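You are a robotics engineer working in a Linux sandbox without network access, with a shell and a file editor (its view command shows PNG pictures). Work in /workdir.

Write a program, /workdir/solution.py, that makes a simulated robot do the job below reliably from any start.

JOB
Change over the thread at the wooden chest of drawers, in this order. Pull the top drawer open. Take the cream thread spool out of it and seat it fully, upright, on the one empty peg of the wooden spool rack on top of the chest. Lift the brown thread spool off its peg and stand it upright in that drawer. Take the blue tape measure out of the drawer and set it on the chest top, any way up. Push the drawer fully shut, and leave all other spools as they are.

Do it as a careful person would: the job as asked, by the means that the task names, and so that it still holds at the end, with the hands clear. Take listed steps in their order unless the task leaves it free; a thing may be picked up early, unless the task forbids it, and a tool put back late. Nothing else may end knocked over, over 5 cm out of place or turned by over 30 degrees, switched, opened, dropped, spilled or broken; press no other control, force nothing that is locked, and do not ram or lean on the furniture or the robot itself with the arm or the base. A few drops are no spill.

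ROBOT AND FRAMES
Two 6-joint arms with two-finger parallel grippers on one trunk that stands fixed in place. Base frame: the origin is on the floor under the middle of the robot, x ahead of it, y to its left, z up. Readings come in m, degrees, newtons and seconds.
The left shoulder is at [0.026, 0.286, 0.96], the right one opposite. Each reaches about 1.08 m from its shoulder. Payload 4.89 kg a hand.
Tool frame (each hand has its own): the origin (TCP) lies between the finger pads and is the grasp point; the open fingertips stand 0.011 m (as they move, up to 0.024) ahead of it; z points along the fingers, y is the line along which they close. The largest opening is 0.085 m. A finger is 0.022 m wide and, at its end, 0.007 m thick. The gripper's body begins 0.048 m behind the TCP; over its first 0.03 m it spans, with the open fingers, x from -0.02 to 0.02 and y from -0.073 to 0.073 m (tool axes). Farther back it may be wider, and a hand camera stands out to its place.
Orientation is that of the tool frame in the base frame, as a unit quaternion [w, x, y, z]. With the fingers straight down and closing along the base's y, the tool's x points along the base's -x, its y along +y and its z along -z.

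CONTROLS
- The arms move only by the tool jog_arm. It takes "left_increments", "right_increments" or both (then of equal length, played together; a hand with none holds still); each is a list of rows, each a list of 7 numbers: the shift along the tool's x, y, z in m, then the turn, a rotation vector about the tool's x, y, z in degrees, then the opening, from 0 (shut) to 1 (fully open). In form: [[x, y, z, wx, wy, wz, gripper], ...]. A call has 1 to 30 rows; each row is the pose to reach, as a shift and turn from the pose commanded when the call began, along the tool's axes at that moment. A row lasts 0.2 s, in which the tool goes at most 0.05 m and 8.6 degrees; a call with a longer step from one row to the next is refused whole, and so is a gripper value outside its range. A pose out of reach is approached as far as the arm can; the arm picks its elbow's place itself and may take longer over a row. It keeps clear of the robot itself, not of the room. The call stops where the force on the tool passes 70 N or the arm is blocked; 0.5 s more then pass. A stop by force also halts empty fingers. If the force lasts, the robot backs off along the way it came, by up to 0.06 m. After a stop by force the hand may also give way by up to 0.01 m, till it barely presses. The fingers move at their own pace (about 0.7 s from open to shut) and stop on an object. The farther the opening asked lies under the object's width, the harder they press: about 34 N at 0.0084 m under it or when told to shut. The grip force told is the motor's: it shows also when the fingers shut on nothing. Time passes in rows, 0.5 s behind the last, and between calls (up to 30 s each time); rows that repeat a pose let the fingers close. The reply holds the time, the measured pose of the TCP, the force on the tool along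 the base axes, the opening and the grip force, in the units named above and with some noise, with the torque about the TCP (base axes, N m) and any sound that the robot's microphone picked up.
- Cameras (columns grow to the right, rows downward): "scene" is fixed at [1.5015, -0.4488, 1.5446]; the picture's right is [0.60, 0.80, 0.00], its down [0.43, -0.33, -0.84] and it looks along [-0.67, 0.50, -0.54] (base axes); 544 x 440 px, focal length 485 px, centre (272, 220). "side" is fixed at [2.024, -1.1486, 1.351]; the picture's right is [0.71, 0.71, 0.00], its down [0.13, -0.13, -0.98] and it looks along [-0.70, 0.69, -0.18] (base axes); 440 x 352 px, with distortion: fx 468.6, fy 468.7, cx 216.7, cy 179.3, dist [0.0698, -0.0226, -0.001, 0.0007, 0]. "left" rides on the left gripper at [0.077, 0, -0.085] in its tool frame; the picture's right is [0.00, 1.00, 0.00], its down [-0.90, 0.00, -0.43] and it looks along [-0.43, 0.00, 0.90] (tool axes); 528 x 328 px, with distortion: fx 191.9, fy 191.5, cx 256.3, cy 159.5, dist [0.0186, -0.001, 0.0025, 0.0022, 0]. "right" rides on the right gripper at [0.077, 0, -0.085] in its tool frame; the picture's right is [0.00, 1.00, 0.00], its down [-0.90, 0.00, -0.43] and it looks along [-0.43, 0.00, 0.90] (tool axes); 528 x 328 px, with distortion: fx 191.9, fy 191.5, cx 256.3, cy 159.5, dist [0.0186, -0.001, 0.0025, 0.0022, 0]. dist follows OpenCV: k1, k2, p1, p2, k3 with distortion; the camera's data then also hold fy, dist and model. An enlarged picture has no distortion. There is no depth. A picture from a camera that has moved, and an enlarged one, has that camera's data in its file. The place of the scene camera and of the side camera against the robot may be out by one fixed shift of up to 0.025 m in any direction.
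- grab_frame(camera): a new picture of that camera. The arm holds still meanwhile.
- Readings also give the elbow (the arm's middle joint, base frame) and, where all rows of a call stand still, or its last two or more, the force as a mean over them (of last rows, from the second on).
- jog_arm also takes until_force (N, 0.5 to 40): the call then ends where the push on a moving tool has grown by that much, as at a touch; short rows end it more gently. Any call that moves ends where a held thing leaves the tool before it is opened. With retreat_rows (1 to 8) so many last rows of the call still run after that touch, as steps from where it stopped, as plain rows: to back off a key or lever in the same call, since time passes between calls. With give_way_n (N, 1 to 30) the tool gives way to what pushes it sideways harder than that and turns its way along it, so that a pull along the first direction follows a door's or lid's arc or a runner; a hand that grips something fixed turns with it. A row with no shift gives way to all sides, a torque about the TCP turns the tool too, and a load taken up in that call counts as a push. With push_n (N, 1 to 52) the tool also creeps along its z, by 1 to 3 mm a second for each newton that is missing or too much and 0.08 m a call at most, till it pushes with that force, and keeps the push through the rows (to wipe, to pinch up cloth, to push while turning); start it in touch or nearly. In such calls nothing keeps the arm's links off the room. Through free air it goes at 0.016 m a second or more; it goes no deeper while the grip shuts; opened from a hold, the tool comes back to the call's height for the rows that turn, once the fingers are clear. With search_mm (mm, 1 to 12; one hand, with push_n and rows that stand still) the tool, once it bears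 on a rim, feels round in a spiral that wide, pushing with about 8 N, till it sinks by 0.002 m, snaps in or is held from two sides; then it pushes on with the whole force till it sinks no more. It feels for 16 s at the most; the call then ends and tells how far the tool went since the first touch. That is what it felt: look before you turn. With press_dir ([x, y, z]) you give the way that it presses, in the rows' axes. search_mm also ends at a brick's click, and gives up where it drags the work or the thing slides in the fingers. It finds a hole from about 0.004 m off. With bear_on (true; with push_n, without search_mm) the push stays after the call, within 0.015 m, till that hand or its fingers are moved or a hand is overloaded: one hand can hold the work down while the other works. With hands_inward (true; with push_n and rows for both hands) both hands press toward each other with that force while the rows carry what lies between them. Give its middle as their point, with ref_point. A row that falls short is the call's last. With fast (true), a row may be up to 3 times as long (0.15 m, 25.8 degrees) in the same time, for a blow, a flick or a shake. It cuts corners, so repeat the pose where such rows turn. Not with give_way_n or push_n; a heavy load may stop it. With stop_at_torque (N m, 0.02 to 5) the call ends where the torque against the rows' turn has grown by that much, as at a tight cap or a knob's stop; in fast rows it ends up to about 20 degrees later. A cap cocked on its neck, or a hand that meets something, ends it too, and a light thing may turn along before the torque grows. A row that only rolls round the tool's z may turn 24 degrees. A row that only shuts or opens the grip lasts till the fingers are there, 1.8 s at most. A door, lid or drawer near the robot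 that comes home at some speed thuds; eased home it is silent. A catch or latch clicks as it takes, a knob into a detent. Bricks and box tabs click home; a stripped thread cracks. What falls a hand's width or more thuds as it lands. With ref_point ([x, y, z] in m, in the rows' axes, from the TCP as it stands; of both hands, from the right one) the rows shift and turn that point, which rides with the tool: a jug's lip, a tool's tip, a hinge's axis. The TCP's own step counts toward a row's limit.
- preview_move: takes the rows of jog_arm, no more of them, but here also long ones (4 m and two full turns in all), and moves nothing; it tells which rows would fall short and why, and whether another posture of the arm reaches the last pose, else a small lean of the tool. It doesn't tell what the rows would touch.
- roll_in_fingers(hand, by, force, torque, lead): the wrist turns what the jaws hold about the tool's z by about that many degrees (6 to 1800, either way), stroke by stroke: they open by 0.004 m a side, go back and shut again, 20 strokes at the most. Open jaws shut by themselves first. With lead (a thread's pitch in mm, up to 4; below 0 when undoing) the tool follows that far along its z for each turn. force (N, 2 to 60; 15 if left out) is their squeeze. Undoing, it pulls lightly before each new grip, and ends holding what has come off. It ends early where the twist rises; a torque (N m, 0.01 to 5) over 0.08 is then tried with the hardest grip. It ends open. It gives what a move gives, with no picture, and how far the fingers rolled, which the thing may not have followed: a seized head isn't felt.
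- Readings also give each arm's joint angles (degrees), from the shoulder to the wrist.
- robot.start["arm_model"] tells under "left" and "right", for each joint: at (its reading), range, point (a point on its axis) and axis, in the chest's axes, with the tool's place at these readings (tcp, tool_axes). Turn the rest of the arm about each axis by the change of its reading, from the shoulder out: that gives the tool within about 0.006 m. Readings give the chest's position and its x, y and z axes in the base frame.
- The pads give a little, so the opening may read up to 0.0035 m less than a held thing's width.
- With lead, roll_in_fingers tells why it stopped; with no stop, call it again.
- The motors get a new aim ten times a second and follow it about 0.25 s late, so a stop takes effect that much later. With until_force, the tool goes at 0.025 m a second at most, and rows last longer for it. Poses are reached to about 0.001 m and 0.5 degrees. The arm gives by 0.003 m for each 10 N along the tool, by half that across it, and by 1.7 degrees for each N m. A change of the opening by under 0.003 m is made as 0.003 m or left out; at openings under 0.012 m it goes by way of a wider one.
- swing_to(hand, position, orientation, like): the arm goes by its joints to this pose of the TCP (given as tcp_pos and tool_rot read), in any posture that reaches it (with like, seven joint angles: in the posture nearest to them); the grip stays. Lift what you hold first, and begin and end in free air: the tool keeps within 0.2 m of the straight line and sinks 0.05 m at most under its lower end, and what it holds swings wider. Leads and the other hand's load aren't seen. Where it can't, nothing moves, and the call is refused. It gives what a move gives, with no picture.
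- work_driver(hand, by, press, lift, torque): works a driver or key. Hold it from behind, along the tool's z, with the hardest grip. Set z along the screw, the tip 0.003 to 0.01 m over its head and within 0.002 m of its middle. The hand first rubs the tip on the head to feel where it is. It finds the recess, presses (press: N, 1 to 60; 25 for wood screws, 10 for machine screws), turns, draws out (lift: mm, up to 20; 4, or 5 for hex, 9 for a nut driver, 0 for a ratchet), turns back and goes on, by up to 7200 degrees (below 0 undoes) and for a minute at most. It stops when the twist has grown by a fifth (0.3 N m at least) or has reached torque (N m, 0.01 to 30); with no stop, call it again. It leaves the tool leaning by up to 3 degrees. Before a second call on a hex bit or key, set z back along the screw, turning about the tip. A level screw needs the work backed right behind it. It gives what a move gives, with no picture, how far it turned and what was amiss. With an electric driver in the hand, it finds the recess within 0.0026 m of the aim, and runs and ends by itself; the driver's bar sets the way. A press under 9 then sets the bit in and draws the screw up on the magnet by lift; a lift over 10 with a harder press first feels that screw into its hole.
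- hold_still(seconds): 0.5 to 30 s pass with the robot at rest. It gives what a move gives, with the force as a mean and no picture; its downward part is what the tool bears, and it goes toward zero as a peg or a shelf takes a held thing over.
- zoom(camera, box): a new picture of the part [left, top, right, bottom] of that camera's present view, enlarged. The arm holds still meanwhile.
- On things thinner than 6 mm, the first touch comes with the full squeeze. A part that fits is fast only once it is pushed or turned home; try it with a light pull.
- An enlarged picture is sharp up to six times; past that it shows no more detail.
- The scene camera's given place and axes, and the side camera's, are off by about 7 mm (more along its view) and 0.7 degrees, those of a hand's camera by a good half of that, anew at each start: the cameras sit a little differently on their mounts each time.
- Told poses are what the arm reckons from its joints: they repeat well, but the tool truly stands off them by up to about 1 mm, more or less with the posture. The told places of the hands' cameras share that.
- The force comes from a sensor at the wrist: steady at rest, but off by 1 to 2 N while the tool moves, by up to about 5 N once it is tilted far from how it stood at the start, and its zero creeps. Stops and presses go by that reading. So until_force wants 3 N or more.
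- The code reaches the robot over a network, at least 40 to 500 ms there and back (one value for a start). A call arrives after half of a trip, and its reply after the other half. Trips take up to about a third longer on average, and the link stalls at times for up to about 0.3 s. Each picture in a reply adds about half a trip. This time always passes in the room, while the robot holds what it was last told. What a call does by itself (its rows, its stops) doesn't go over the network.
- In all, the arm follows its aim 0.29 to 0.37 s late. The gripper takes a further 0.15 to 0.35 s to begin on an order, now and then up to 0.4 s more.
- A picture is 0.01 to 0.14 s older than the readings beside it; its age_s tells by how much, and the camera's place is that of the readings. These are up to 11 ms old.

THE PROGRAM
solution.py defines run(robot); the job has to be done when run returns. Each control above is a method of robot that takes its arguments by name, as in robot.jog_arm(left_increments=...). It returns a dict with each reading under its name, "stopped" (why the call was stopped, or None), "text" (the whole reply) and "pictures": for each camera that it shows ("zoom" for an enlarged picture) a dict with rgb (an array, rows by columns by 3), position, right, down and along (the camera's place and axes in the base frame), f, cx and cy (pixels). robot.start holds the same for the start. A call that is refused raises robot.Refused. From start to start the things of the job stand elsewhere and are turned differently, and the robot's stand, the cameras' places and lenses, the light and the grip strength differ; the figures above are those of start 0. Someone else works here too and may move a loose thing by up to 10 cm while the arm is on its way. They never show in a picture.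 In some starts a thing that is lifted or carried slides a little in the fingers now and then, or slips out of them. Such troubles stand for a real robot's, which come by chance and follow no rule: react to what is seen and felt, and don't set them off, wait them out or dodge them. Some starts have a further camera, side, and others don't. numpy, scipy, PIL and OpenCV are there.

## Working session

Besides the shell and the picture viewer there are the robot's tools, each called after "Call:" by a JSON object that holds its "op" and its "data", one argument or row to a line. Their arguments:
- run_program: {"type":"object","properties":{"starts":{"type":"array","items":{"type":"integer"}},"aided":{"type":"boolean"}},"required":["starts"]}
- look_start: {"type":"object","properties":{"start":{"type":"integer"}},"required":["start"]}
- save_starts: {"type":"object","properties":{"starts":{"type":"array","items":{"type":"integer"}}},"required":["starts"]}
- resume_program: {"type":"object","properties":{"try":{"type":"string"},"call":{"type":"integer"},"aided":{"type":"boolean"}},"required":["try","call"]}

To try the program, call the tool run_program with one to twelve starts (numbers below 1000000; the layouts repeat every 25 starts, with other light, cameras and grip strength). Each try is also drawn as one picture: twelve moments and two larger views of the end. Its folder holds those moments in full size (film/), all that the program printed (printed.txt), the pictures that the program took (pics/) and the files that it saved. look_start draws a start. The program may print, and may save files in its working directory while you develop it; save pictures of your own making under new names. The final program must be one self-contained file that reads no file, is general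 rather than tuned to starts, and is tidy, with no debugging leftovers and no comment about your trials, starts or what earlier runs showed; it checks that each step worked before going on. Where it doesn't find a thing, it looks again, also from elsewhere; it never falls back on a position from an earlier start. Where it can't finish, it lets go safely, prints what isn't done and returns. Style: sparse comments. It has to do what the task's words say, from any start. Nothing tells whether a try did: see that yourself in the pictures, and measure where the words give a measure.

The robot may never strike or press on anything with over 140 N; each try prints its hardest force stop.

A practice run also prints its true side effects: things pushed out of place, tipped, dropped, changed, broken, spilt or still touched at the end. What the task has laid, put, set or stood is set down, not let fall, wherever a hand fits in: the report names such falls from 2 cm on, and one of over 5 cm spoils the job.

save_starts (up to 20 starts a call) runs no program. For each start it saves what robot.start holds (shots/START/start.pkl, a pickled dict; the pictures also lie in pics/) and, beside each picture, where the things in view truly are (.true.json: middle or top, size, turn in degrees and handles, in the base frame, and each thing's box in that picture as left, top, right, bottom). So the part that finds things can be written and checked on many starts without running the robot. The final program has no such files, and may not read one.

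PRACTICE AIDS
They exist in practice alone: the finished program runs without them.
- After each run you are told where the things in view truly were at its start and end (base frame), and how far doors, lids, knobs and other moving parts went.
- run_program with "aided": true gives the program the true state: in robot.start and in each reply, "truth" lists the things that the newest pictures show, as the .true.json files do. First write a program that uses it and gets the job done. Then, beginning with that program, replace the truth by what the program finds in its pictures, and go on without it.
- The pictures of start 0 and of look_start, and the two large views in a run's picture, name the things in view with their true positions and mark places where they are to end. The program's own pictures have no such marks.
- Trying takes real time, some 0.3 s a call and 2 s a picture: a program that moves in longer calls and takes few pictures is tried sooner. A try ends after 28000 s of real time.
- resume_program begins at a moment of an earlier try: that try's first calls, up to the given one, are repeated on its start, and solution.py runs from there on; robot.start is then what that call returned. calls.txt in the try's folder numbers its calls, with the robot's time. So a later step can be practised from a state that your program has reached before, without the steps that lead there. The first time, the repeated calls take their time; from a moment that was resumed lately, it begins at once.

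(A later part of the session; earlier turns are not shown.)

View /workdir/v/a.png

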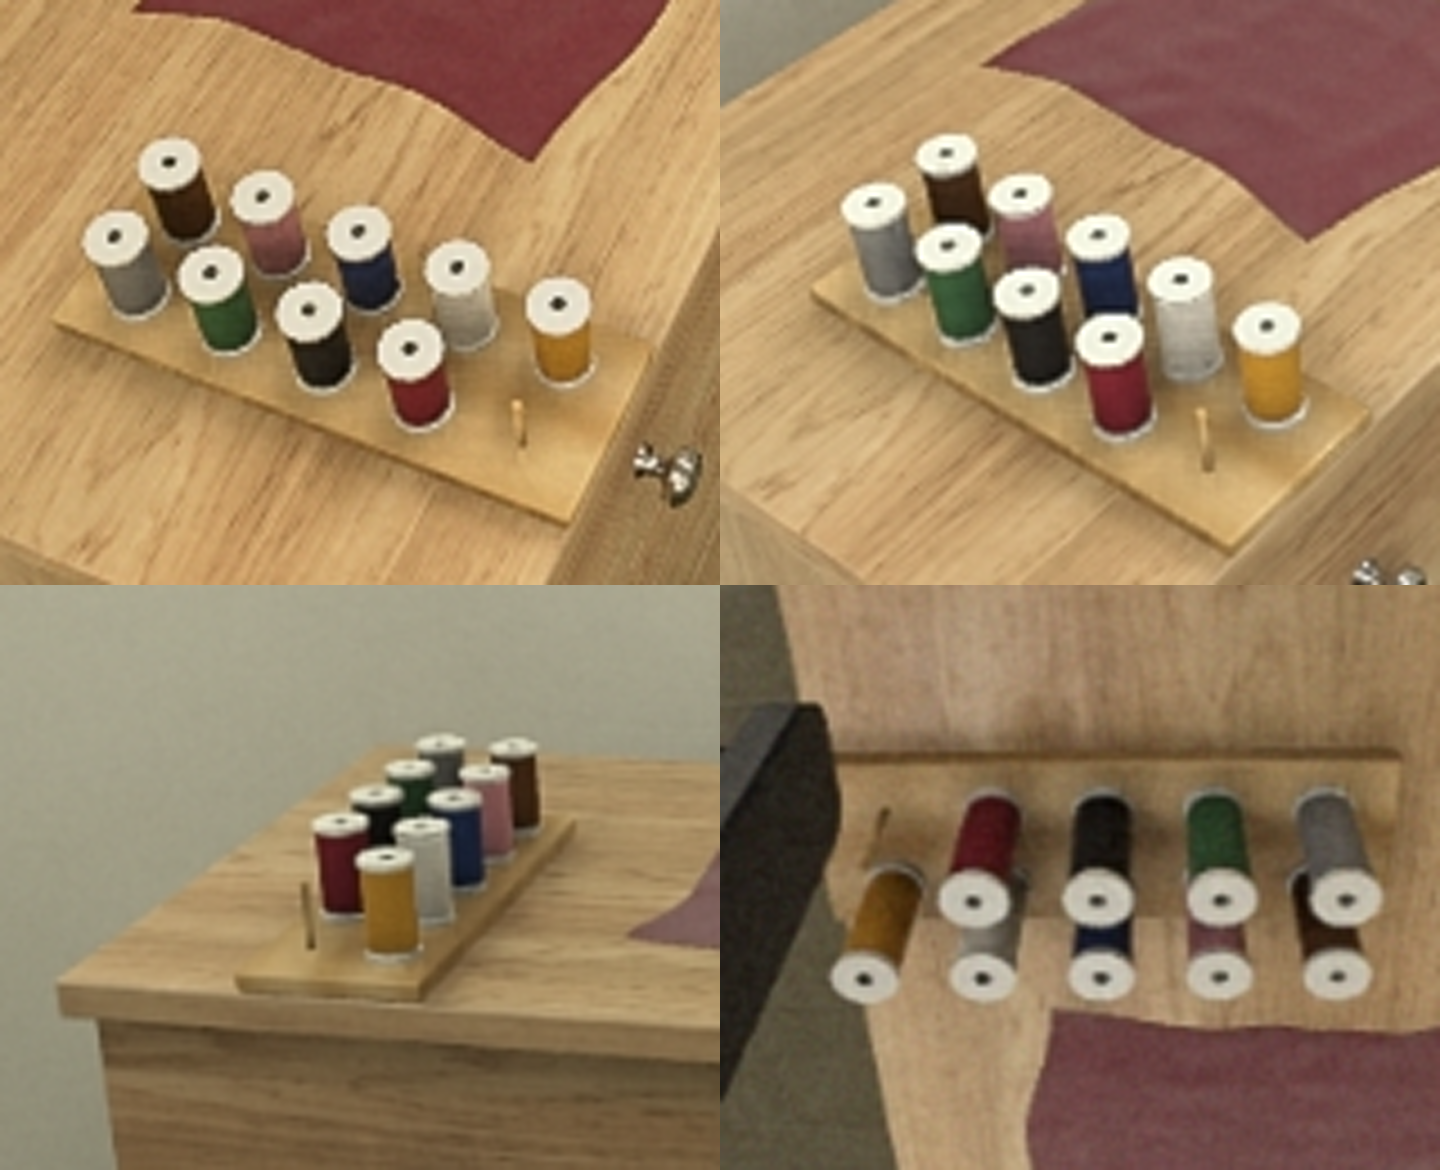

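```bash
cd /workdir; mkdir -p src; cat > src/a_kin.py <<'E'
import math

import cv2
import numpy as np
from scipy.optimize import least_squares
from scipy.spatial.transform import Rotation

UP = np.array([0.0, 0.0, 1.0])


def unit(v):
    v = np.asarray(v, float)
    return v / np.maximum(np.linalg.norm(v, axis=-1, keepdims=True), 1e-12)


def rotm(vec):
    return Rotation.from_rotvec(vec).as_matrix()


def rotv(mat):
    return Rotation.from_matrix(mat).as_rotvec()


def dot(a, b):
    return np.sum(a * b, axis=-1)


def angle_about(axis, a, b):
    return np.arctan2(dot(axis, np.cross(a, b)), dot(a, b) - dot(a, axis) * dot(b, axis))


def tool_axes(heading, lean, flip=False):
    """Fingers leaning from straight down toward the heading, closing level; the camera is above unless flipped."""
    h = np.array([math.cos(heading), math.sin(heading), 0.0])
    z = math.sin(lean) * h - math.cos(lean) * UP
    x = (math.cos(lean) * h + math.sin(lean) * UP) * (-1 if flip else 1)
    return np.column_stack([x, np.cross(z, x), z])


class Kinematics:
    """Closed-form model of one arm."""

    JOINTS = [0, 1, 3, 4, 5, 6]

    def __init__(self, model, origin):
        j = self.JOINTS
        self.q0 = np.radians(model["at"])[j]
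        self.limits = np.radians(model["range"])[j]
        self.pts = np.array(model["point"])[j] + origin
        self.axes = unit(np.array(model["axis"])[j])
        self.tcp = np.array(model["tcp"]) + origin
        self.rot = np.array(model["tool_axes"]).T
        p, a = self.pts, self.axes
        centre = p[4] + a[4] * dot(self.tcp - p[4], a[4])
        self.hand = dot(self.tcp - centre, self.rot[:, 2])
        self.offset = dot(centre - p[0], a[1])
        self.link5 = dot(centre - p[3], a[4])
        self.ahead = np.cross(a[1], UP)
        flat = lambda v: np.array([dot(v, self.ahead), v[2]])
        self.upper, self.fore = flat(p[2] - p[1]), flat(p[3] - p[2])
        self.lateral = [dot(v - p[0], a[1]) for v in p[1:4]]
        self.foot = np.array([p[0, 0], p[0, 1], p[1, 2]])

    def solve(self, pos, rot, wrist=1):
        """Joint angles, the points along the arm, and the least margin to a limit (below 0: out of reach)."""
        pos = np.atleast_2d(pos)
        rot = np.broadcast_to(rot, (len(pos), 3, 3))
        a, z = self.axes, rot[:, :, 2]
        centre = pos - self.hand * z
        d = centre - self.foot
        radius = np.maximum(np.hypot(d[:, 0], d[:, 1]), abs(self.offset) + 1e-6)
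        yaw = np.arctan2(d[:, 1], d[:, 0]) - np.arcsin(self.offset / radius)
        ahead = np.stack([np.cos(yaw), np.sin(yaw), 0 * yaw], -1)
        side = np.cross(UP, ahead)
        a5 = wrist * unit(np.cross(side, z)) * np.sign(dot(np.cross(a[1], self.rot[:, 2]), a[4]))
        w1 = centre - self.link5 * a5 - self.foot
        r, h = dot(w1, ahead), w1[:, 2]
        l1, l2 = np.linalg.norm(self.upper), np.linalg.norm(self.fore)
        cos_bend = (r * r + h * h - l1 * l1 - l2 * l2) / (2 * l1 * l2)
        bend = np.arccos(np.clip(cos_bend, -1, 1))
        lean = np.arctan2(r, h) - np.arctan2(l2 * np.sin(bend), l1 + l2 * np.cos(bend))
        lean0, fore0 = math.atan2(*self.upper), math.atan2(*self.fore)
        pitch = np.arctan2(dot(a5, ahead), a5[:, 2]) - math.atan2(dot(a[4], self.ahead), a[4][2])
        s5, s6 = dot(a[3], a[1]), dot(a[5], self.rot[:, 2])
        dq = np.stack([
            angle_about(a[0], self.ahead, ahead),
            lean - lean0,
            bend - (fore0 - lean0),
            np.sign(s5) * (pitch - (lean + bend - fore0)),
            angle_about(a5, side, z) - angle_about(a[4], a[1], self.rot[:, 2]),
            np.sign(s6) * (angle_about(z, a5, rot[:, :, 0]) - angle_about(self.rot[:, 2], a[4], self.rot[:, 0])),
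        ], -1)
        middle = self.limits.mean(1)
        q = (self.q0 + dq - middle + np.pi) % (2 * np.pi) - np.pi + middle
        margin = np.minimum(q - self.limits[:, 0], self.limits[:, 1] - q).min(1)
        margin = np.minimum(margin, np.arccos(np.clip(np.abs(dot(side, z)), 0, 1)))
        margin = np.where(cos_bend > 1, 1 - cos_bend - 0.04, margin)
        elbow = self.foot + l1 * (np.sin(lean)[:, None] * ahead + np.cos(lean)[:, None] * UP)
        wrist1 = self.foot + r[:, None] * ahead + h[:, None] * UP
        chain = np.stack([
            self.foot + self.lateral[0] * side, elbow + self.lateral[0] * side, elbow + self.lateral[1] * side,
            wrist1 + self.lateral[2] * side, wrist1 + self.offset * side, centre], 1)
        return q, chain, margin

    def forward(self, q):
        rot, shift = np.eye(3), np.zeros(3)
        for p, a, d in zip(self.pts, self.axes, q - self.q0):
            step = rotm(a * d)
            rot, shift = rot @ step, shift + rot @ (p - step @ p)
        return rot @ self.tcp + shift, rot @ self.rot
E
cat > t1.py <<'E'
exec(open('src/a_kin.py').read())
import pickle
np.set_printoptions(precision=3,suppress=True,linewidth=160)
for s in [0,24]:
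    st=pickle.load(open(f'shots/{s}/start.pkl','rb'))
    for h in ['left','right']:
        k=Kinematics(st['arm_model'][h],np.array(st['chest position']))
        print(h,k.hand,k.offset,k.link5,k.upper,k.fore,k.lateral,k.foot)
        rng=np.random.default_rng(0)
        for i in range(4):
            q=k.q0+rng.uniform(-.6,.6,6)
            if i==3: q[4]=-q[4]
            p,R=k.forward(q)
            print(np.degrees(q),np.degrees(k.solve(p,R,1 if i<3 else -1)[0][0]-q))
E
python3 t1.py
```

```text
left 0.24213008608327227 -0.13401249923602315 0.09999055301112138 [-0.05   0.422] [0.371 0.126] [np.float64(-0.13800318474650447), np.float64(-0.007000072124923285), np.float64(-0.006947752183783185)] [0.06 0.42 0.96]
[ 23.577 -22.608  46.48   38.039 111.509  42.449] [-0.002 -0.003  0.001  0.001 -0.001 -0.003]
[ 21.492   8.999  81.039 101.193 111.686 -20.119] [-0.003 -0.008  0.009  0.005 -0.001 -0.004]
[ 38.733 -38.848  93.83   48.98  114.94   16.921] [-0.004 -0.006  0.001  0.     0.    -0.005]
[   0.389  -12.096   45.61    45.448 -101.701   24.19 ] [ 0.002 -0.003  0.001 -0.004  0.    -0.002]
right 0.24199003135484604 0.13398164963099807 -0.10009438354079733 [-0.016  0.425] [0.388 0.054] [np.float64(0.137976258186078), np.float64(0.00701069910725134), np.float64(0.006994899785343671)] [ 0.06 -0.42  0.96]
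[ 16.597 -17.948  52.59   48.789 111.519  35.559] [ 0.003  0.006 -0.002  0.006  0.001  0.002]
[ 14.512  13.659  87.149 111.943 111.696 -27.009] [0.003 0.002 0.    0.004 0.001 0.002]
[ 31.753 -34.188  99.94   59.73  114.95   10.031] [ 0.006  0.006 -0.001  0.005 -0.001  0.006]
[  -6.591   -7.436   51.72    56.198 -101.711   17.3  ] [-0.004  0.005 -0.004 -0.002 -0.001  0.004]
left 0.24210056716777234 -0.1340118399080633 0.10003453764856254 [0.04  0.423] [0.383 0.085] [np.float64(-0.13799897894669771), np.float64(-0.006997533413301803), np.float64(-0.007038273607836681)] [0.06 0.42 0.96]
[ 47.627 -10.398  40.56   44.259 111.469  66.649] [-0.002 -0.008  0.006 -0.001 -0.001 -0.002]
[ 45.542  21.209  75.119 107.413 111.646   4.081] [-0.002 -0.004  0.003  0.001 -0.    -0.002]
[ 62.783 -26.638  87.91   55.2   114.9    41.121] [-0.004 -0.006  0.002 -0.002  0.    -0.005]
[  24.439    0.114   39.69    51.668 -101.661   48.39 ] [ 0.003 -0.006  0.006 -0.     0.001 -0.003]
right 0.24208003376499618 0.13396792944794483 -0.0999503374635612 [-0.084  0.417] [0.364 0.144] [np.float64(0.13799379890805233), np.float64(0.007023817570581139), np.float64(0.006996358870170676)] [ 0.06 -0.42  0.96]
[-84.333 -27.198  48.19   35.129 111.559 -65.371] [ 0.073  0.01  -0.004 -0.021  0.018  0.076]
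[ -86.418    4.409   82.749   98.283  111.736 -127.939] [-0.001  0.    -0.001  0.    -0.    -0.001]
[-69.177 -43.438  95.54   46.07  114.99  -90.899] [ 0.01  -0.003  0.001 -0.005 -0.001  0.011]
[-107.521  -16.686   47.32    42.538 -101.751  -83.63 ] [-0.01  -0.008  0.004 -0.007 -0.002  0.011]
```

```bash
cd /workdir; cat > t2.py <<'E'
exec(open('src/a_kin.py').read())
import pickle
np.set_printoptions(precision=3,suppress=True,linewidth=200)
st=pickle.load(open(f'shots/0/start.pkl','rb'))
K={h:Kinematics(st['arm_model'][h],np.array(st['chest position'])) for h in ['left','right']}
stands={'A.9':(0.9,0.295,0),'A1.0':(1.0,0.295,0),'B':(0.845,0.004,-135),'C':(0.4,-0.895,180)}
for n,(x,y,yaw) in stands.items():
    R=rotm([0,0,np.radians(yaw)]);o=np.array([x,y,0])
    for nm,pl in dict(peg=[(-.273,-.189,1.0),(-.273,-.189,1.06)],brown=[(-.227,.019,1.0),(-.227,.019,1.07)],knobL=[(-.201,-.237,.831),(-.201,-.55,.831)],knobR=[(.201,-.237,.831),(.201,-.55,.831)]).items():
        P=o+np.array(pl)@R.T
        for h,k in K.items():
            out=[]
            for lean in [0,15,30,45,60,75,90]:
                ok=[hd for hd in range(-180,180,15) if (lambda r:(r[2]>0.08).all() and (r[0][:,2]>0.3).all())(k.solve(P,tool_axes(np.radians(hd+yaw),np.radians(lean))))]
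                if ok: out.append(f'{lean}:{len(ok)}[{ok[0]}..{ok[-1]}]')
            if out: print(n,nm,h,' '.join(out))
E
python3 t2.py
```

```text
A.9 peg left 0:23[-180..165] 15:23[-180..165] 30:23[-180..165] 45:21[-180..135] 60:18[-165..105] 75:14[-150..90] 90:5[-135..75]
A.9 peg right 0:23[-180..165] 15:20[-180..165] 30:15[-75..150] 45:13[-60..135] 60:12[-60..135] 75:10[-45..135] 90:1[120..120]
A.9 brown left 0:23[-180..165] 15:23[-180..165] 30:23[-180..165] 45:23[-180..165] 60:18[-150..135] 75:15[-135..120] 90:7[-135..105]
A.9 brown right 30:3[30..75] 45:7[0..105] 60:6[0..105] 75:5[0..105]
A.9 knobL left 15:6[-105..15] 30:8[-120..30] 45:8[-120..30] 60:8[-120..30] 75:5[-120..15]
A.9 knobL right 0:22[-180..165] 15:22[-180..165] 30:17[-105..165] 45:14[-75..150] 60:11[-60..135] 75:8[-60..120] 90:2[105..120]
A1.0 peg left 0:23[-180..165] 15:23[-180..165] 30:17[-150..105] 45:15[-135..90] 60:13[-120..75] 75:11[-120..75] 90:2[-105..-90]
A1.0 peg right 15:11[-45..120] 30:11[-45..120] 45:11[-45..120] 60:11[-45..120] 75:9[-45..120]
A1.0 brown left 0:23[-180..165] 15:23[-180..165] 30:19[-150..135] 45:15[-120..105] 60:13[-105..105] 75:11[-105..90] 90:3[-105..-75]
A1.0 brown right 45:1[60..60] 60:3[15..75] 75:1[75..75]
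A1.0 knobL left 30:3[-75..-45] 45:4[-90..0] 60:4[-90..0] 75:2[-90..-75]
A1.0 knobL right 0:21[-180..165] 15:12[-75..135] 30:10[-60..120] 45:10[-60..120] 60:10[-60..120] 75:6[-45..105]
B peg left 15:11[-180..165] 30:11[-180..165] 45:11[-180..165] 60:10[-180..165] 75:8[-180..165]
B brown left 45:3[90..150] 60:5[75..165] 75:3[75..165]
B knobL left 0:22[-180..150] 15:22[-180..150] 30:22[-180..150] 45:16[-180..150] 60:13[-180..120] 75:9[-165..105] 90:2[45..60]
B knobR left 0:21[-180..165] 15:19[-180..165] 30:17[-180..165] 45:16[-180..45] 60:17[-180..165] 75:15[-180..165] 90:9[-165..30]
B knobR right 0:22[-180..150] 15:22[-180..150] 30:22[-180..150] 45:20[-180..150] 60:16[-180..150] 75:11[-135..135] 90:3[-90..-60]
C peg right 0:22[-180..165] 15:22[-180..165] 30:22[-180..165] 45:17[-180..165] 60:15[-180..165] 75:13[-180..120] 90:4[-135..45]
C brown right 0:22[-180..165] 15:22[-180..165] 30:15[-180..165] 45:13[-180..165] 60:13[-180..165] 75:10[-180..165] 90:2[-150..-135]
C knobL right 0:20[-165..120] 15:20[-165..120] 30:21[-165..165] 45:20[-165..120] 60:20[-165..120] 75:20[-165..120] 90:9[-120..60]
C knobR right 30:7[-45..45] 45:8[-60..45] 60:9[-75..45] 75:10[-75..60] 90:9[-90..30]
```

```bash
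cd /workdir; cat > src/x_explore.py <<'E'

import os, pickle, time
from scipy.spatial.transform import Slerp
class A:
    def __init__(s, robot, hand):
        s.r, s.h, s.last, s.grip = robot, hand, robot.start, 1.0
    def pose(s):
        w,x,y,z = s.last[s.h+'_tool_rot']
        return np.array(s.last[s.h+'_tcp_pos']), Rotation.from_quat([x,y,z,w]).as_matrix()
    def go(s, p, R=None, grip=None, step=0.04, **kw):
        if grip is not None: s.grip = grip
        while True:
            p0,R0 = s.pose()
            if R is None: R = R0
            d = R0.T@(p-p0); w = np.degrees(rotv(R0.T@R))
            n = max(1,int(math.ceil(max(np.linalg.norm(d)/step, np.linalg.norm(w)/7))))
            rows = [[*(d*k/n),*(w*k/n),s.grip] for k in range(1,min(n,30)+1)]
            s.last = s.r.jog_arm(**{s.h+'_increments':[[float(v) for v in r] for r in rows]}, **kw)
            print('go',p.round(3),s.last[s.h+'_tcp_pos'],s.last[s.h+'_contact_force'],s.last[s.h+'_finger_gap'],s.last['stopped'],list(s.last['pictures']))
            if n<=30 or s.last['stopped']: return s.last
def run(robot):
    print(os.getcwd())
    T = {t['name']:t for t in robot.start['truth']}
    top = T['notions chest top']; yaw = math.radians(top['yaw']); C = rotm([0,0,yaw]); o = np.array([*top['top'][:2],0])
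    W = lambda *p: o + C@np.array(p)
    hand = 'left' if abs(top['yaw']+135)<1 else 'right'
    a = A(robot, hand)
    R = tool_axes(yaw+math.pi/2, math.radians(35))
    cands = [R, tool_axes(yaw+math.pi/2, math.radians(35), True)]
    k = Kinematics(robot.start['arm_model'][hand], np.array(robot.start['chest position']))
    knob = W(-.201,-.237,.831)
    for c in cands: print(np.degrees(k.solve(knob,c)[0]))
    # turn by the joints
    q0=np.radians(robot.start[hand+'_joint angles'])[k.JOINTS]
    pre = knob - R[:,2]*0.10
    high = pre + UP*0.25
    q1=k.solve(high,R)[0][0]
    for f in (0.33,0.66,1):
        p,r = k.forward(q0+(q1-q0)*f); p[2]=max(p[2],1.16); a.go(p,r)
    a.go(pre,R)
    z=robot.zoom(camera=hand, box=[130,80,394,244]); print(z['text']); print({k:v for k,v in z['pictures']['zoom'].items() if k!='rgb'})
    a.go(knob,R,grip=0.8,step=0.02)
    robot.zoom(camera=hand, box=[130,120,394,284])
    a.go(knob,R,grip=0.0)
    print(a.last['text'])
    a.go(knob-C[:,1]*0.15,R,step=0.015)
    a.go(knob-C[:,1]*0.30,R,step=0.015)
    print(a.last['text'])
    a.go(a.pose()[0],R,grip=0.8)
    a.go(a.pose()[0]-R[:,2]*0.06,R,grip=1)
    a.go(a.pose()[0]+UP*0.15,R)
    R2=tool_axes(yaw+math.pi/2, math.radians(20))
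    a.go(W(-.15,-.42,1.05),R2)
    r=robot.grab_frame(camera=hand)
    robot.zoom(camera=hand, box=[100,20,428,230])
    r=robot.grab_frame(camera='scene')
    for t in r['truth']: print(t)
E
cat src/a_kin.py src/x_explore.py > solution.py
```

```text
(no output)
```

Call:
{"op": "run_program", "data": {
  "starts": [0,1,24],
  "aided": true
}}

```text
start 0: the program ran to its end; ended at 25 s after 17 calls; force stops 0; side effects: spool rack was pushed out of place; spool cream was dragged, not carried; picture: runs/004_start0/film.png
truly, at the start (base frame, m): top notions chest drawer middle [0.95, 0.228, 0.81], slid to 0.0 (shut 0.0, open 0.343); free peg top [0.677, 0.106, 0.962], turned 0.0 degrees; thread spool middle [0.723, 0.314, 0.989], turned 0.0 degrees; notions chest top top [0.95, 0.295, 0.95], turned 0.0 degrees; thread spool middle [0.677, 0.21, 0.989], turned 0.0 degrees; thread spool middle [0.677, 0.158, 0.989], turned 0.0 degrees; thread spool middle [0.677, 0.262, 0.989], turned 0.0 degrees; thread spool middle [0.677, 0.314, 0.989], turned 0.0 degrees; thread spool middle [0.723, 0.21, 0.989], turned 0.0 degrees; thread spool middle [0.723, 0.158, 0.989], turned 0.0 degrees; thread spool middle [0.723, 0.262, 0.989], turned 0.0 degrees; thread spool middle [0.723, 0.106, 0.989], turned 0.0 degrees; spool rack middle [0.7, 0.21, 0.975], turned 0.0 degrees
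truly, at the end (base frame, m): top notions chest drawer middle [0.95, -0.061, 0.81], slid to 0.2886 (shut 0.0, open 0.343); thread spool middle [0.744, 0.068, 0.796], turned -109.0 degrees; free peg top [0.674, 0.007, 0.962], turned 0.0 degrees; thread spool middle [0.721, 0.213, 0.989], turned -1.0 degrees; top notions chest drawer inside top [0.95, 0.0, 0.769], turned 0.0 degrees; tape measure middle [0.795, -0.114, 0.803], turned -23.0 degrees; notions chest top top [0.95, 0.295, 0.95], turned 0.0 degrees; thread spool middle [0.719, 0.006, 0.989], turned -1.0 degrees; thread spool middle [0.72, 0.058, 0.989], turned 0.0 degrees; thread spool middle [0.674, 0.06, 0.989], turned -1.0 degrees; thread spool middle [0.72, 0.111, 0.989], turned 0.0 degrees; spool rack middle [0.697, 0.11, 0.975], turned 0.0 degrees; silk reel middle [0.75, -0.05, 0.791], turned -90.0 degrees; silk reel middle [0.85, -0.05, 0.791], turned -90.0 degrees; thread spool middle [0.675, 0.112, 0.989], turned 0.0 degrees; thread spool middle [0.721, 0.161, 0.989], turned -1.0 degrees
truly, parts that move: top notions chest drawer slides from 0 (shut) to 343 (open) mm: 0 at the start, 0 to 288.6 on the way, 288.6 at the end; second notions chest drawer slides from 0 (shut) to 343 (open) mm: 0 at the start, 0 to 0 on the way, 0 at the end
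468, 0.8222] [0.5, -1.3, 0.6] 0.0683 None []
go [ 0.746 -0.281  0.871] [0.7463, -0.2821, 0.8706] [0.3, -1.2, -0.2] 0.0853 None []
go [ 0.746 -0.282  1.021] [0.7459, -0.2816, 1.0205] [0.1, -1.4, 0.2] 0.0853 None []
go [ 0.8   -0.125  1.05 ] [0.7998, -0.1259, 1.0509] [0.3, -0.7, 0.0] 0.0853 None []
{'name': 'top notions chest drawer', 'centre': [0.95, -0.061, 0.81], 'handles': [[0.749, -0.231, 0.831], [1.151, -0.231, 0.831]], 'moves': 'slides', 'axis': [0.0, -1.0, 0.0], 'now': 0.2886, 'shut_open': [0.0, 0.343]}
{'name': 'thread spool', 'centre': [0.744, 0.068, 0.796], 'size': [0.029, 0.029, 0.054], 'yaw': -109.0, 'tilt': 0, 'foot_top_z': [0.769, 0.823]}
{'name': 'free peg', 'top': [0.674, 0.007, 0.962], 'size': [0.032, 0.032], 'yaw': 0.0}
{'name': 'thread spool', 'centre': [0.721, 0.213, 0.989], 'size': [0.029, 0.029, 0.054], 'yaw': -1.0, 'tilt': 0, 'foot_top_z': [0.962, 1.016]}
{'name': 'top notions chest drawer inside', 'top': [0.95, 0.0, 0.769], 'size': [0.687, 0.354], 'yaw': 0.0}
{'name': 'tape measure', 'centre': [0.795, -0.114, 0.803], 'size': [0.072, 0.032, 0.067], 'yaw': -23.0, 'tilt': 1, 'foot_top_z': [0.769, 0.836]}
{'name': 'notions chest top', 'top': [0.95, 0.295, 0.95], 'size': [0.788, 0.438], 'yaw': 0.0}
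{'name': 'thread spool', 'centre': [0.719, 0.006, 0.989], 'size': [0.029, 0.029, 0.054], 'yaw': -1.0, 'tilt': 0, 'foot_top_z': [0.962, 1.016]}
{'name': 'thread spool', 'centre': [0.72, 0.058, 0.989], 'size': [0.029, 0.029, 0.054], 'yaw': 0.0, 'tilt': 0, 'foot_top_z': [0.962, 1.016]}
{'name': 'thread spool', 'centre': [0.674, 0.06, 0.989], 'size': [0.029, 0.029, 0.054], 'yaw': -1.0, 'tilt': 0, 'foot_top_z': [0.962, 1.016]}
{'name': 'thread spool', 'centre': [0.72, 0.111, 0.989], 'size': [0.029, 0.029, 0.054], 'yaw': 0.0, 'tilt': 0, 'foot_top_z': [0.962, 1.016]}
{'name': 'spool rack', 'centre': [0.697, 0.11, 0.975], 'size': [0.1, 0.28, 0.05], 'yaw': 0.0, 'tilt': 0, 'foot_top_z': [0.95, 1.0]}
{'name': 'silk reel', 'centre': [0.75, -0.05, 0.791], 'size': [0.028, 0.028, 0.043], 'yaw': -90.0, 'tilt': 0, 'foot_top_z': [0.769, 0.812]}
{'name': 'silk reel', 'centre': [0.85, -0.05, 0.791], 'size': [0.028, 0.028, 0.043], 'yaw': -90.0, 'tilt': 0, 'foot_top_z': [0.769, 0.812]}
{'name': 'thread spool', 'centre': [0.675, 0.112, 0.989], 'size': [0.029, 0.029, 0.054], 'yaw': 0.0, 'tilt': 0, 'foot_top_z': [0.962, 1.016]}
{'name': 'thread spool', 'centre': [0.721, 0.161, 0.989], 'size': [0.029, 0.029, 0.054], 'yaw': -1.0, 'tilt': 0, 'foot_top_z': [0.962, 1.016]}

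start 1: the program ran to its end; ended at 26 s after 17 calls; force stops 1, the hardest at 76 N; side effects: spool brown was dragged, not carried; spool cream was dragged, not carried; picture: runs/004_start1/film.png
truly, at the start (base frame, m): top notions chest drawer middle [0.797, 0.051, 0.81], slid to 0.0 (shut 0.0, open 0.343); free peg top [0.904, 0.33, 0.962], turned -135.0 degrees; thread spool middle [1.019, 0.151, 0.989], turned -135.0 degrees; notions chest top top [0.845, 0.004, 0.95], turned -135.0 degrees; measuring jug middle [0.704, -0.138, 1.022], turned -135.0 degrees; fabric offcut middle [0.847, 0.012, 0.951], its own corners [[1.019, -0.011, 0.95], [0.847, 0.175, 0.952], [0.692, 0.04, 0.951], [0.864, -0.145, 0.955]], 100% lying open
truly, at the end (base frame, m): top notions chest drawer middle [0.593, 0.255, 0.81], slid to 0.2887 (shut 0.0, open 0.343); thread spool middle [0.742, 0.291, 0.796], turned 124.0 degrees; free peg top [0.873, 0.359, 0.962], turned -136.0 degrees; thread spool middle [0.986, 0.177, 0.989], turned -135.0 degrees; top notions chest drawer inside top [0.637, 0.212, 0.769], turned -135.0 degrees; tape measure middle [0.722, 0.439, 0.803], turned -138.0 degrees; notions chest top top [0.845, 0.004, 0.95], turned -135.0 degrees; thread spool middle [0.84, 0.328, 0.989], turned -136.0 degrees; thread spool middle [0.876, 0.291, 0.989], turned -136.0 degrees; silk reel middle [0.743, 0.389, 0.791], turned 135.0 degrees; silk reel middle [0.672, 0.318, 0.791], turned 135.0 degrees; thread spool middle [0.909, 0.323, 0.989], turned -135.0 degrees; measuring jug middle [0.704, -0.138, 1.022], turned -135.0 degrees; thread spool middle [0.912, 0.253, 0.989], turned -136.0 degrees; silk reel middle [0.601, 0.247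, 0.791], turned 135.0 degrees; thread spool middle [0.945, 0.286, 0.989], turned -135.0 degrees
truly, parts that move: top notions chest drawer slides from 0 (shut) to 343 (open) mm: 0 at the start, 0 to 288.7 on the way, 288.7 at the end; second notions chest drawer slides from 0 (shut) to 343 (open) mm: 0 at the start, 0 to 0 on the way, 0 at the end
 [0.5889, 0.548, 0.8914] [-0.2, -1.7, 2.3] 0.0851 None []
go [0.589 0.548 1.041] [0.5877, 0.5485, 1.0412] [-0.8, -2.0, 2.5] 0.0851 None []
go [0.654 0.407 1.05 ] [0.6538, 0.4082, 1.0498] [-0.2, -0.8, 1.0] 0.0851 None []
{'name': 'top notions chest drawer', 'centre': [0.593, 0.255, 0.81], 'handles': [[0.615, 0.517, 0.831], [0.331, 0.233, 0.831]], 'moves': 'slides', 'axis': [-0.71, 0.71, 0.0], 'now': 0.2887, 'shut_open': [0.0, 0.343]}
{'name': 'thread spool', 'centre': [0.742, 0.291, 0.796], 'size': [0.029, 0.029, 0.054], 'yaw': 124.0, 'tilt': 0, 'foot_top_z': [0.769, 0.823]}
{'name': 'free peg', 'top': [0.873, 0.359, 0.962], 'size': [0.032, 0.032], 'yaw': -136.0}
{'name': 'thread spool', 'centre': [0.986, 0.177, 0.989], 'size': [0.029, 0.029, 0.054], 'yaw': -135.0, 'tilt': 0, 'foot_top_z': [0.962, 1.016]}
{'name': 'top notions chest drawer inside', 'top': [0.637, 0.212, 0.769], 'size': [0.687, 0.354], 'yaw': -135.0}
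{'name': 'tape measure', 'centre': [0.722, 0.439, 0.803], 'size': [0.072, 0.032, 0.067], 'yaw': -138.0, 'tilt': 1, 'foot_top_z': [0.769, 0.836]}
{'name': 'notions chest top', 'top': [0.845, 0.004, 0.95], 'size': [0.788, 0.438], 'yaw': -135.0}
{'name': 'thread spool', 'centre': [0.84, 0.328, 0.989], 'size': [0.029, 0.029, 0.054], 'yaw': -136.0, 'tilt': 0, 'foot_top_z': [0.962, 1.016]}
{'name': 'thread spool', 'centre': [0.876, 0.291, 0.989], 'size': [0.029, 0.029, 0.054], 'yaw': -136.0, 'tilt': 0, 'foot_top_z': [0.962, 1.016]}
{'name': 'silk reel', 'centre': [0.743, 0.389, 0.791], 'size': [0.028, 0.028, 0.043], 'yaw': 135.0, 'tilt': 0, 'foot_top_z': [0.769, 0.812]}
{'name': 'silk reel', 'centre': [0.672, 0.318, 0.791], 'size': [0.028, 0.028, 0.043], 'yaw': 135.0, 'tilt': 0, 'foot_top_z': [0.769, 0.812]}
{'name': 'thread spool', 'centre': [0.909, 0.323, 0.989], 'size': [0.029, 0.029, 0.054], 'yaw': -135.0, 'tilt': 0, 'foot_top_z': [0.962, 1.016]}
{'name': 'measuring jug', 'centre': [0.704, -0.138, 1.022], 'size': [0.173, 0.12, 0.145], 'yaw': -135.0, 'tilt': 0, 'foot_top_z': [0.95, 1.095], 'handles': [[0.647, -0.195, 1.03]]}
{'name': 'thread spool', 'centre': [0.912, 0.253, 0.989], 'size': [0.029, 0.029, 0.054], 'yaw': -136.0, 'tilt': 0, 'foot_top_z': [0.962, 1.016]}
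{'name': 'silk reel', 'centre': [0.601, 0.247, 0.791], 'size': [0.028, 0.028, 0.043], 'yaw': 135.0, 'tilt': 0, 'foot_top_z': [0.769, 0.812]}
{'name': 'thread spool', 'centre': [0.945, 0.286, 0.989], 'size': [0.029, 0.029, 0.054], 'yaw': -135.0, 'tilt': 0, 'foot_top_z': [0.962, 1.016]}

start 24: the program ran to its end; ended at 26 s after 17 calls; force stops 1, the hardest at 81 N; side effects: spool cream was dragged, not carried; picture: runs/004_start24/film.png
truly, at the start (base frame, m): top notions chest drawer middle [0.4, -0.828, 0.81], slid to 0.0 (shut 0.0, open 0.343); free peg top [0.673, -0.706, 0.962], turned -180.0 degrees; thread spool middle [0.627, -0.914, 0.989], turned -180.0 degrees; notions chest top top [0.4, -0.895, 0.95], turned -180.0 degrees; measuring jug middle [0.2, -0.895, 1.022], turned -180.0 degrees; fabric offcut middle [0.407, -0.891, 0.951], its own corners [[0.514, -1.028, 0.95], [0.523, -0.775, 0.952], [0.318, -0.761, 0.951], [0.309, -1.013, 0.955]], 100% lying open
truly, at the end (base frame, m): top notions chest drawer middle [0.4, -0.696, 0.81], slid to 0.1318 (shut 0.0, open 0.343); thread spool middle [0.668, -0.62, 0.796], turned 36.0 degrees; free peg top [0.673, -0.705, 0.962], turned -180.0 degrees; thread spool middle [0.629, -0.912, 0.989], turned 174.0 degrees; top notions chest drawer inside top [0.4, -0.757, 0.769], turned -180.0 degrees; tape measure middle [0.681, -0.752, 0.803], turned -129.0 degrees; notions chest top top [0.4, -0.895, 0.95], turned -180.0 degrees; thread spool middle [0.627, -0.704, 0.989], turned -180.0 degrees; thread spool middle [0.628, -0.756, 0.989], turned 177.0 degrees; thread spool middle [0.674, -0.755, 0.989], turned -180.0 degrees; thread spool middle [0.628, -0.808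, 0.989], turned -180.0 degrees; silk reel middle [0.5, -0.706, 0.791], turned 90.0 degrees; silk reel middle [0.6, -0.706, 0.791], turned 90.0 degrees; thread spool middle [0.674, -0.807, 0.989], turned 179.0 degrees; spool rack middle [0.651, -0.809, 0.975], turned -180.0 degrees; silk reel middle [0.4, -0.706, 0.791], turned 90.0 degrees
truly, parts that move: top notions chest drawer slides from 0 (shut) to 343 (open) mm: 0 at the start, 0 to 131.9 on the way, 131.8 at the end; second notions chest drawer slides from 0 (shut) to 343 (open) mm: 0 at the start, 0 to 0 on the way, 0 at the end
 0.068 None []
go [ 0.603 -0.429  0.886] [0.6028, -0.4281, 0.8862] [0.3, -0.6, -0.6] 0.0848 None []
go [ 0.603 -0.428  1.036] [0.6026, -0.4286, 1.0361] [0.1, -0.6, -1.4] 0.0848 None []
go [ 0.55  -0.475  1.05 ] [0.5499, -0.4742, 1.0501] [0.3, 0.3, -0.6] 0.0848 None []
{'name': 'top notions chest drawer', 'centre': [0.4, -0.696, 0.81], 'handles': [[0.601, -0.526, 0.831], [0.199, -0.526, 0.831]], 'moves': 'slides', 'axis': [0.0, 1.0, 0.0], 'now': 0.1318, 'shut_open': [0.0, 0.343]}
{'name': 'thread spool', 'centre': [0.668, -0.62, 0.796], 'size': [0.029, 0.029, 0.054], 'yaw': 36.0, 'tilt': 0, 'foot_top_z': [0.769, 0.823]}
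{'name': 'free peg', 'top': [0.673, -0.705, 0.962], 'size': [0.032, 0.032], 'yaw': -180.0}
{'name': 'thread spool', 'centre': [0.629, -0.912, 0.989], 'size': [0.029, 0.029, 0.054], 'yaw': 174.0, 'tilt': 0, 'foot_top_z': [0.962, 1.016]}
{'name': 'top notions chest drawer inside', 'top': [0.4, -0.757, 0.769], 'size': [0.687, 0.354], 'yaw': -180.0}
{'name': 'tape measure', 'centre': [0.681, -0.752, 0.803], 'size': [0.072, 0.032, 0.067], 'yaw': -129.0, 'tilt': 1, 'foot_top_z': [0.769, 0.836]}
{'name': 'notions chest top', 'top': [0.4, -0.895, 0.95], 'size': [0.788, 0.438], 'yaw': -180.0}
{'name': 'thread spool', 'centre': [0.627, -0.704, 0.989], 'size': [0.029, 0.029, 0.054], 'yaw': -180.0, 'tilt': 0, 'foot_top_z': [0.962, 1.016]}
{'name': 'thread spool', 'centre': [0.628, -0.756, 0.989], 'size': [0.029, 0.029, 0.054], 'yaw': 177.0, 'tilt': 0, 'foot_top_z': [0.962, 1.016]}
{'name': 'thread spool', 'centre': [0.674, -0.755, 0.989], 'size': [0.029, 0.029, 0.054], 'yaw': -180.0, 'tilt': 0, 'foot_top_z': [0.962, 1.016]}
{'name': 'thread spool', 'centre': [0.628, -0.808, 0.989], 'size': [0.029, 0.029, 0.054], 'yaw': -180.0, 'tilt': 0, 'foot_top_z': [0.962, 1.016]}
{'name': 'silk reel', 'centre': [0.5, -0.706, 0.791], 'size': [0.028, 0.028, 0.043], 'yaw': 90.0, 'tilt': 0, 'foot_top_z': [0.769, 0.812]}
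{'name': 'silk reel', 'centre': [0.6, -0.706, 0.791], 'size': [0.028, 0.028, 0.043], 'yaw': 90.0, 'tilt': 0, 'foot_top_z': [0.769, 0.812]}
{'name': 'thread spool', 'centre': [0.674, -0.807, 0.989], 'size': [0.029, 0.029, 0.054], 'yaw': 179.0, 'tilt': 0, 'foot_top_z': [0.962, 1.016]}
{'name': 'spool rack', 'centre': [0.651, -0.809, 0.975], 'size': [0.1, 0.28, 0.05], 'yaw': -180.0, 'tilt': 0, 'foot_top_z': [0.95, 1.0]}
{'name': 'silk reel', 'centre': [0.4, -0.706, 0.791], 'size': [0.028, 0.028, 0.043], 'yaw': 90.0, 'tilt': 0, 'foot_top_z': [0.769, 0.812]}
```

```bash
cd /workdir; ls runs/004_start0 runs/004_start0/pics runs/004_start0/film; head -c 3500 runs/004_start0/printed.txt; cat runs/004_start0/calls.txt | cut -c1-150; grep '^go' runs/004_start1/printed.txt;  grep '^go' runs/004_start24/printed.txt
```

```text
runs/004_start0:
calls.txt
film
film.png
pics
printed.txt
solution.py

runs/004_start0/film:
00_0s.png
01_5s.png
02_5s.png
03_11s.png
04_11s.png
05_17s.png
06_17s.png
07_24s.png
08_24s.png
09_24s.png
10_24s.png
11_25s.png

runs/004_start0/pics:
000_left.json
000_left.png
000_right.json
000_right.png
000_scene.json
000_scene.png
000_side.json
000_side.png
006_zoom.json
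006_zoom.png
008_zoom.json
008_zoom.png
019_right.json
019_right.png
020_zoom.json
020_zoom.png
021_scene.json
021_scene.png
/workdir/runs/004_start0
[[ 16.15631146  51.18887473  72.32993585 134.55014563  56.56745041
  109.47092806]]
[[ 16.15631146  51.18887473  72.32993585 134.55014563  56.56745041
  -70.52907194]]
go [ 0.6   -0.153  1.195] [0.6007, -0.1531, 1.1954] [0.3, -0.8, 0.1] 0.0853 None []
go [ 0.68  -0.077  1.184] [0.6798, -0.0771, 1.1839] [-0.1, -0.7, 0.4] 0.0853 None []
go [7.490e-01 1.000e-03 1.163e+00] [0.7493, 0.0005, 1.1628] [0.3, -1.3, 0.0] 0.0853 None []
go [0.749 0.001 0.913] [0.7495, -0.0003, 0.9128] [0.2, -1.3, 0.4] 0.0853 None []
2.01 times; it has an f, cx and cy of its own
{'position': array([0.7494, 0.0152, 1.0254]), 'right': array([1.0e+00, 2.0e-04, 4.1e-03]), 'down': array([ 9.000e-04, -9.870e-01, -1.607e-01]), 'along': array([ 0.0039,  0.1607, -0.987 ]), 'f': 384.9, 'cx': 253.9, 'cy': 159.6, 'age_s': 0.062}
go [0.749 0.058 0.831] [0.7504, 0.0573, 0.8438] [-1.7, -4.1, 24.1] 0.068 None []
go [0.749 0.058 0.831] [0.7493, 0.057, 0.8435] [-8.7, -9.1, 47.5] 0.034 None []
clock: 11.0
left_tcp_pos: [0.434, 0.1864, 1.2665]
left_tool_rot: [0.001, 0.001, 1.0, 0.0]
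left_contact_force: [0.3, -0.2, -0.3]
left_ft_torque: [0.02, 0.06, 0.0]
left_finger_gap: 0.0853
left_finger_force: 0.0
left_joint angles: [14.2, -6.8, 0.0, 78.0, 71.3, 90.0, 14.1]
left_elbow: [0.01, 0.4249, 1.3819]
right_tcp_pos: [0.7493, 0.057, 0.8435]
right_tool_rot: [-0.224, 0.672, 0.671, 0.219]
right_contact_force: [-8.7, -9.1, 47.5]
right_ft_torque: [1.66, 0.51, -0.19]
right_finger_gap: 0.034
right_finger_force: 33.7
right_joint angles: [15.7, 50.5, 0.0, 72.2, 133.5, 54.9, 109.2]
right_elbow: [0.374, -0.3251, 1.23]
right joints allow a turn about the tool's z of: [60.0, -280.0]
chest position: [-0.0012, -0.0003, 0.96]
chest axes: [[1.0, 0.0, 0.0014], [0.0, 1.0, 0.0003], [-0.0014, -0.0003, 1.0]]
go [ 0.749 -0.092  0.831] [0.7488, -0.0856, 0.825] [3.0, 10.6, 23.8] 0.034 None []
go [ 0.749 -0.242  0.831] [0.749, -0.2429, 0.8244] [7.4, 10.8, 6.0] 0.0337 None []
clock: 16.5
left_tcp_pos: [0.4356, 0.1872, 1.2658]
left_tool_rot: [0.0, 0.001, 1.0, -0.001]
left_contact_force: [0.4, -0.1, -0.4]
left_ft_torque: [0.0, 0.06, -0.01]
left_finger_gap: 0.0853
left_finger_force: 0.1
left_joint angles: [14.2, -6.8, 0.0, 78.0, 71.3, 90.0, 14.1]
left_elbow: [0.01, 0.4249, 1.3819]
right_tcp_pos: [0.749, -0.2429, 0.8244]
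right_tool_rot: [-0.207, 0.677, 0.675, 0.208]
right_contact_force: [7.4, 10.8, 6.0]
right_ft_torque: [0.14, -0.32, -0.09]
right_finger_gap: 0.0337
right_finger_force: 34.0
right_joint angles: [-7.8, 40.4, 0.0, 89.4, 124.6, 56.1, 80.8]
right_elbow: [0.3338, -0.4501, 1.284]
right joints allow a turn about the tool's z of: [90.0, -250.0]
chest position: [0.0002, 0.0006, 0.96]
chest axes: [[1.0, -0.0001, 0.0], [0.0001, 1.0, -0.0004], [0.0, 0.0004, 1.0]]
go [ 0.749 -0.243  0.824] [0.746, -0.2468, 0.8222] [0.5, -1.3, 0.6] 0.0683 None []
go [ 0.746 -0.281  0.871] [0.7463, -0.2821, 0.8706] [0.3, -1.2, -0.2] 0.0853 None []
go [ 0.746 -0.282  1.021] [0.7459, -0.2816, 1.0205] [0.1, -1.4, 0.2] 0.0853 None []
go [ 0.8   -0.125  1.05 ] [0.7998, -0.1259, 1.0509] [0.3, -0.7, 0.0] 0.0853 None []
{'name': 'top notions chest drawer', 'centre': [0.95, -0.061, 0.81], 'handles': [[0.749, -0.231, 0.831], [1.151, -0.231, 0.831]], 'moves': 'slides', 'axis': [0.0, -1.0, 0.0], 'now': 0.2886, 'shut_open': [0.0, 0.343]}
{'name': 'thread spool', 'centre': [0.744, 0.068, 0.796], 'size': [0.029, 0.029, 0.054], 'yaw': -109.0, 'tilt': 0, 'foot_top_z': [0.769, 0.823]}
{'name': 'free peg', 'top': [0.674, 0.007, 0.962],1 1.7 s jog_arm
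2 3.4 s jog_arm
3 5.1 s jog_arm
4 7.2 s jog_arm
5 7.3 s zoom
6 9.3 s jog_arm
7 9.4 s zoom
8 11.0 s jog_arm
9 13.7 s jog_arm
10 16.5 s jog_arm
11 18.9 s jog_arm
12 20.0 s jog_arm
13 21.5 s jog_arm
14 24.0 s jog_arm
15 24.1 s grab_frame
16 24.3 s zoom
17 24.5 s grab_frame
go [0.563 0.346 1.234] [0.5629, 0.3463, 1.2342] [-0.1, -0.6, 0.6] 0.0851 None []
go [0.677 0.348 1.202] [0.6771, 0.3477, 1.2022] [-0.4, -0.6, 1.6] 0.0851 None []
go [0.779 0.354 1.163] [0.7788, 0.3542, 1.1629] [-0.2, -1.4, 2.6] 0.0851 None []
go [0.779 0.354 0.913] [0.7791, 0.3555, 0.9134] [-0.2, -1.7, 2.8] 0.0851 None []
go [0.82  0.314 0.831] [0.8202, 0.3168, 0.8435] [-7.0, 2.5, 26.9] 0.0685 None []
go [0.82  0.314 0.831] [0.8183, 0.3148, 0.8432] [-16.4, 3.9, 50.6] 0.0339 None []
go [0.713 0.42  0.831] [0.8069, 0.326, 0.8444] [-15.6, 3.9, 5.2] 0.0339 stopped in row 4 (left hand): the force on the tool passed its limit at 76 N (the readings are from after the stop); the commanded pose is now the measured one []
go [0.607 0.526 0.831] [0.6141, 0.5184, 0.8454] [0.2, -19.8, 12.0] 0.0346 None []
go [0.614 0.518 0.845] [0.613, 0.524, 0.8425] [-0.5, -1.9, 3.0] 0.0675 None []
go [0.589 0.548 0.892] [0.5889, 0.548, 0.8914] [-0.2, -1.7, 2.3] 0.0851 None []
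go [0.589 0.548 1.041] [0.5877, 0.5485, 1.0412] [-0.8, -2.0, 2.5] 0.0851 None []
go [0.654 0.407 1.05 ] [0.6538, 0.4082, 1.0498] [-0.2, -0.8, 1.0] 0.0851 None []
go [ 0.306 -0.814  1.237] [0.3052, -0.8147, 1.2369] [-0.1, 0.2, 0.5] 0.0853 None []
go [ 0.463 -0.751  1.198] [0.4637, -0.7509, 1.1983] [-0.6, -0.2, 0.0] 0.0853 None []
go [ 0.601 -0.601  1.163] [0.6004, -0.6002, 1.163] [-0.3, -0.6, -0.4] 0.0853 None []
go [ 0.601 -0.601  0.913] [0.6027, -0.5997, 0.9134] [0.0, -0.3, -0.2] 0.0853 None []
go [ 0.601 -0.658  0.831] [0.6027, -0.6577, 0.8439] [-2.1, 4.2, 25.6] 0.0684 None []
go [ 0.601 -0.658  0.831] [0.6011, -0.6569, 0.8438] [-4.5, 4.6, 54.4] 0.034 None []
go [ 0.601 -0.508  0.831] [0.6009, -0.6458, 0.8449] [-6.3, 11.4, 3.5] 0.034 stopped in row 3 (right hand): the force on the tool passed its limit at 81 N (the readings are from after the stop); the commanded pose is now the measured one []
go [ 0.601 -0.358  0.831] [0.6029, -0.4628, 0.8369] [0.0, -0.6, -0.5] 0.0 stopped in row 14 (right hand): the held thing left the tool; the commanded pose is now the measured one []
go [ 0.603 -0.463  0.837] [0.603, -0.463, 0.8367] [0.1, -0.6, -0.8] 0.068 None []
go [ 0.603 -0.429  0.886] [0.6028, -0.4281, 0.8862] [0.3, -0.6, -0.6] 0.0848 None []
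go [ 0.603 -0.428  1.036] [0.6026, -0.4286, 1.0361] [0.1, -0.6, -1.4] 0.0848 None []
go [ 0.55  -0.475  1.05 ] [0.5499, -0.4742, 1.0501] [0.3, 0.3, -0.6] 0.0848 None []
```

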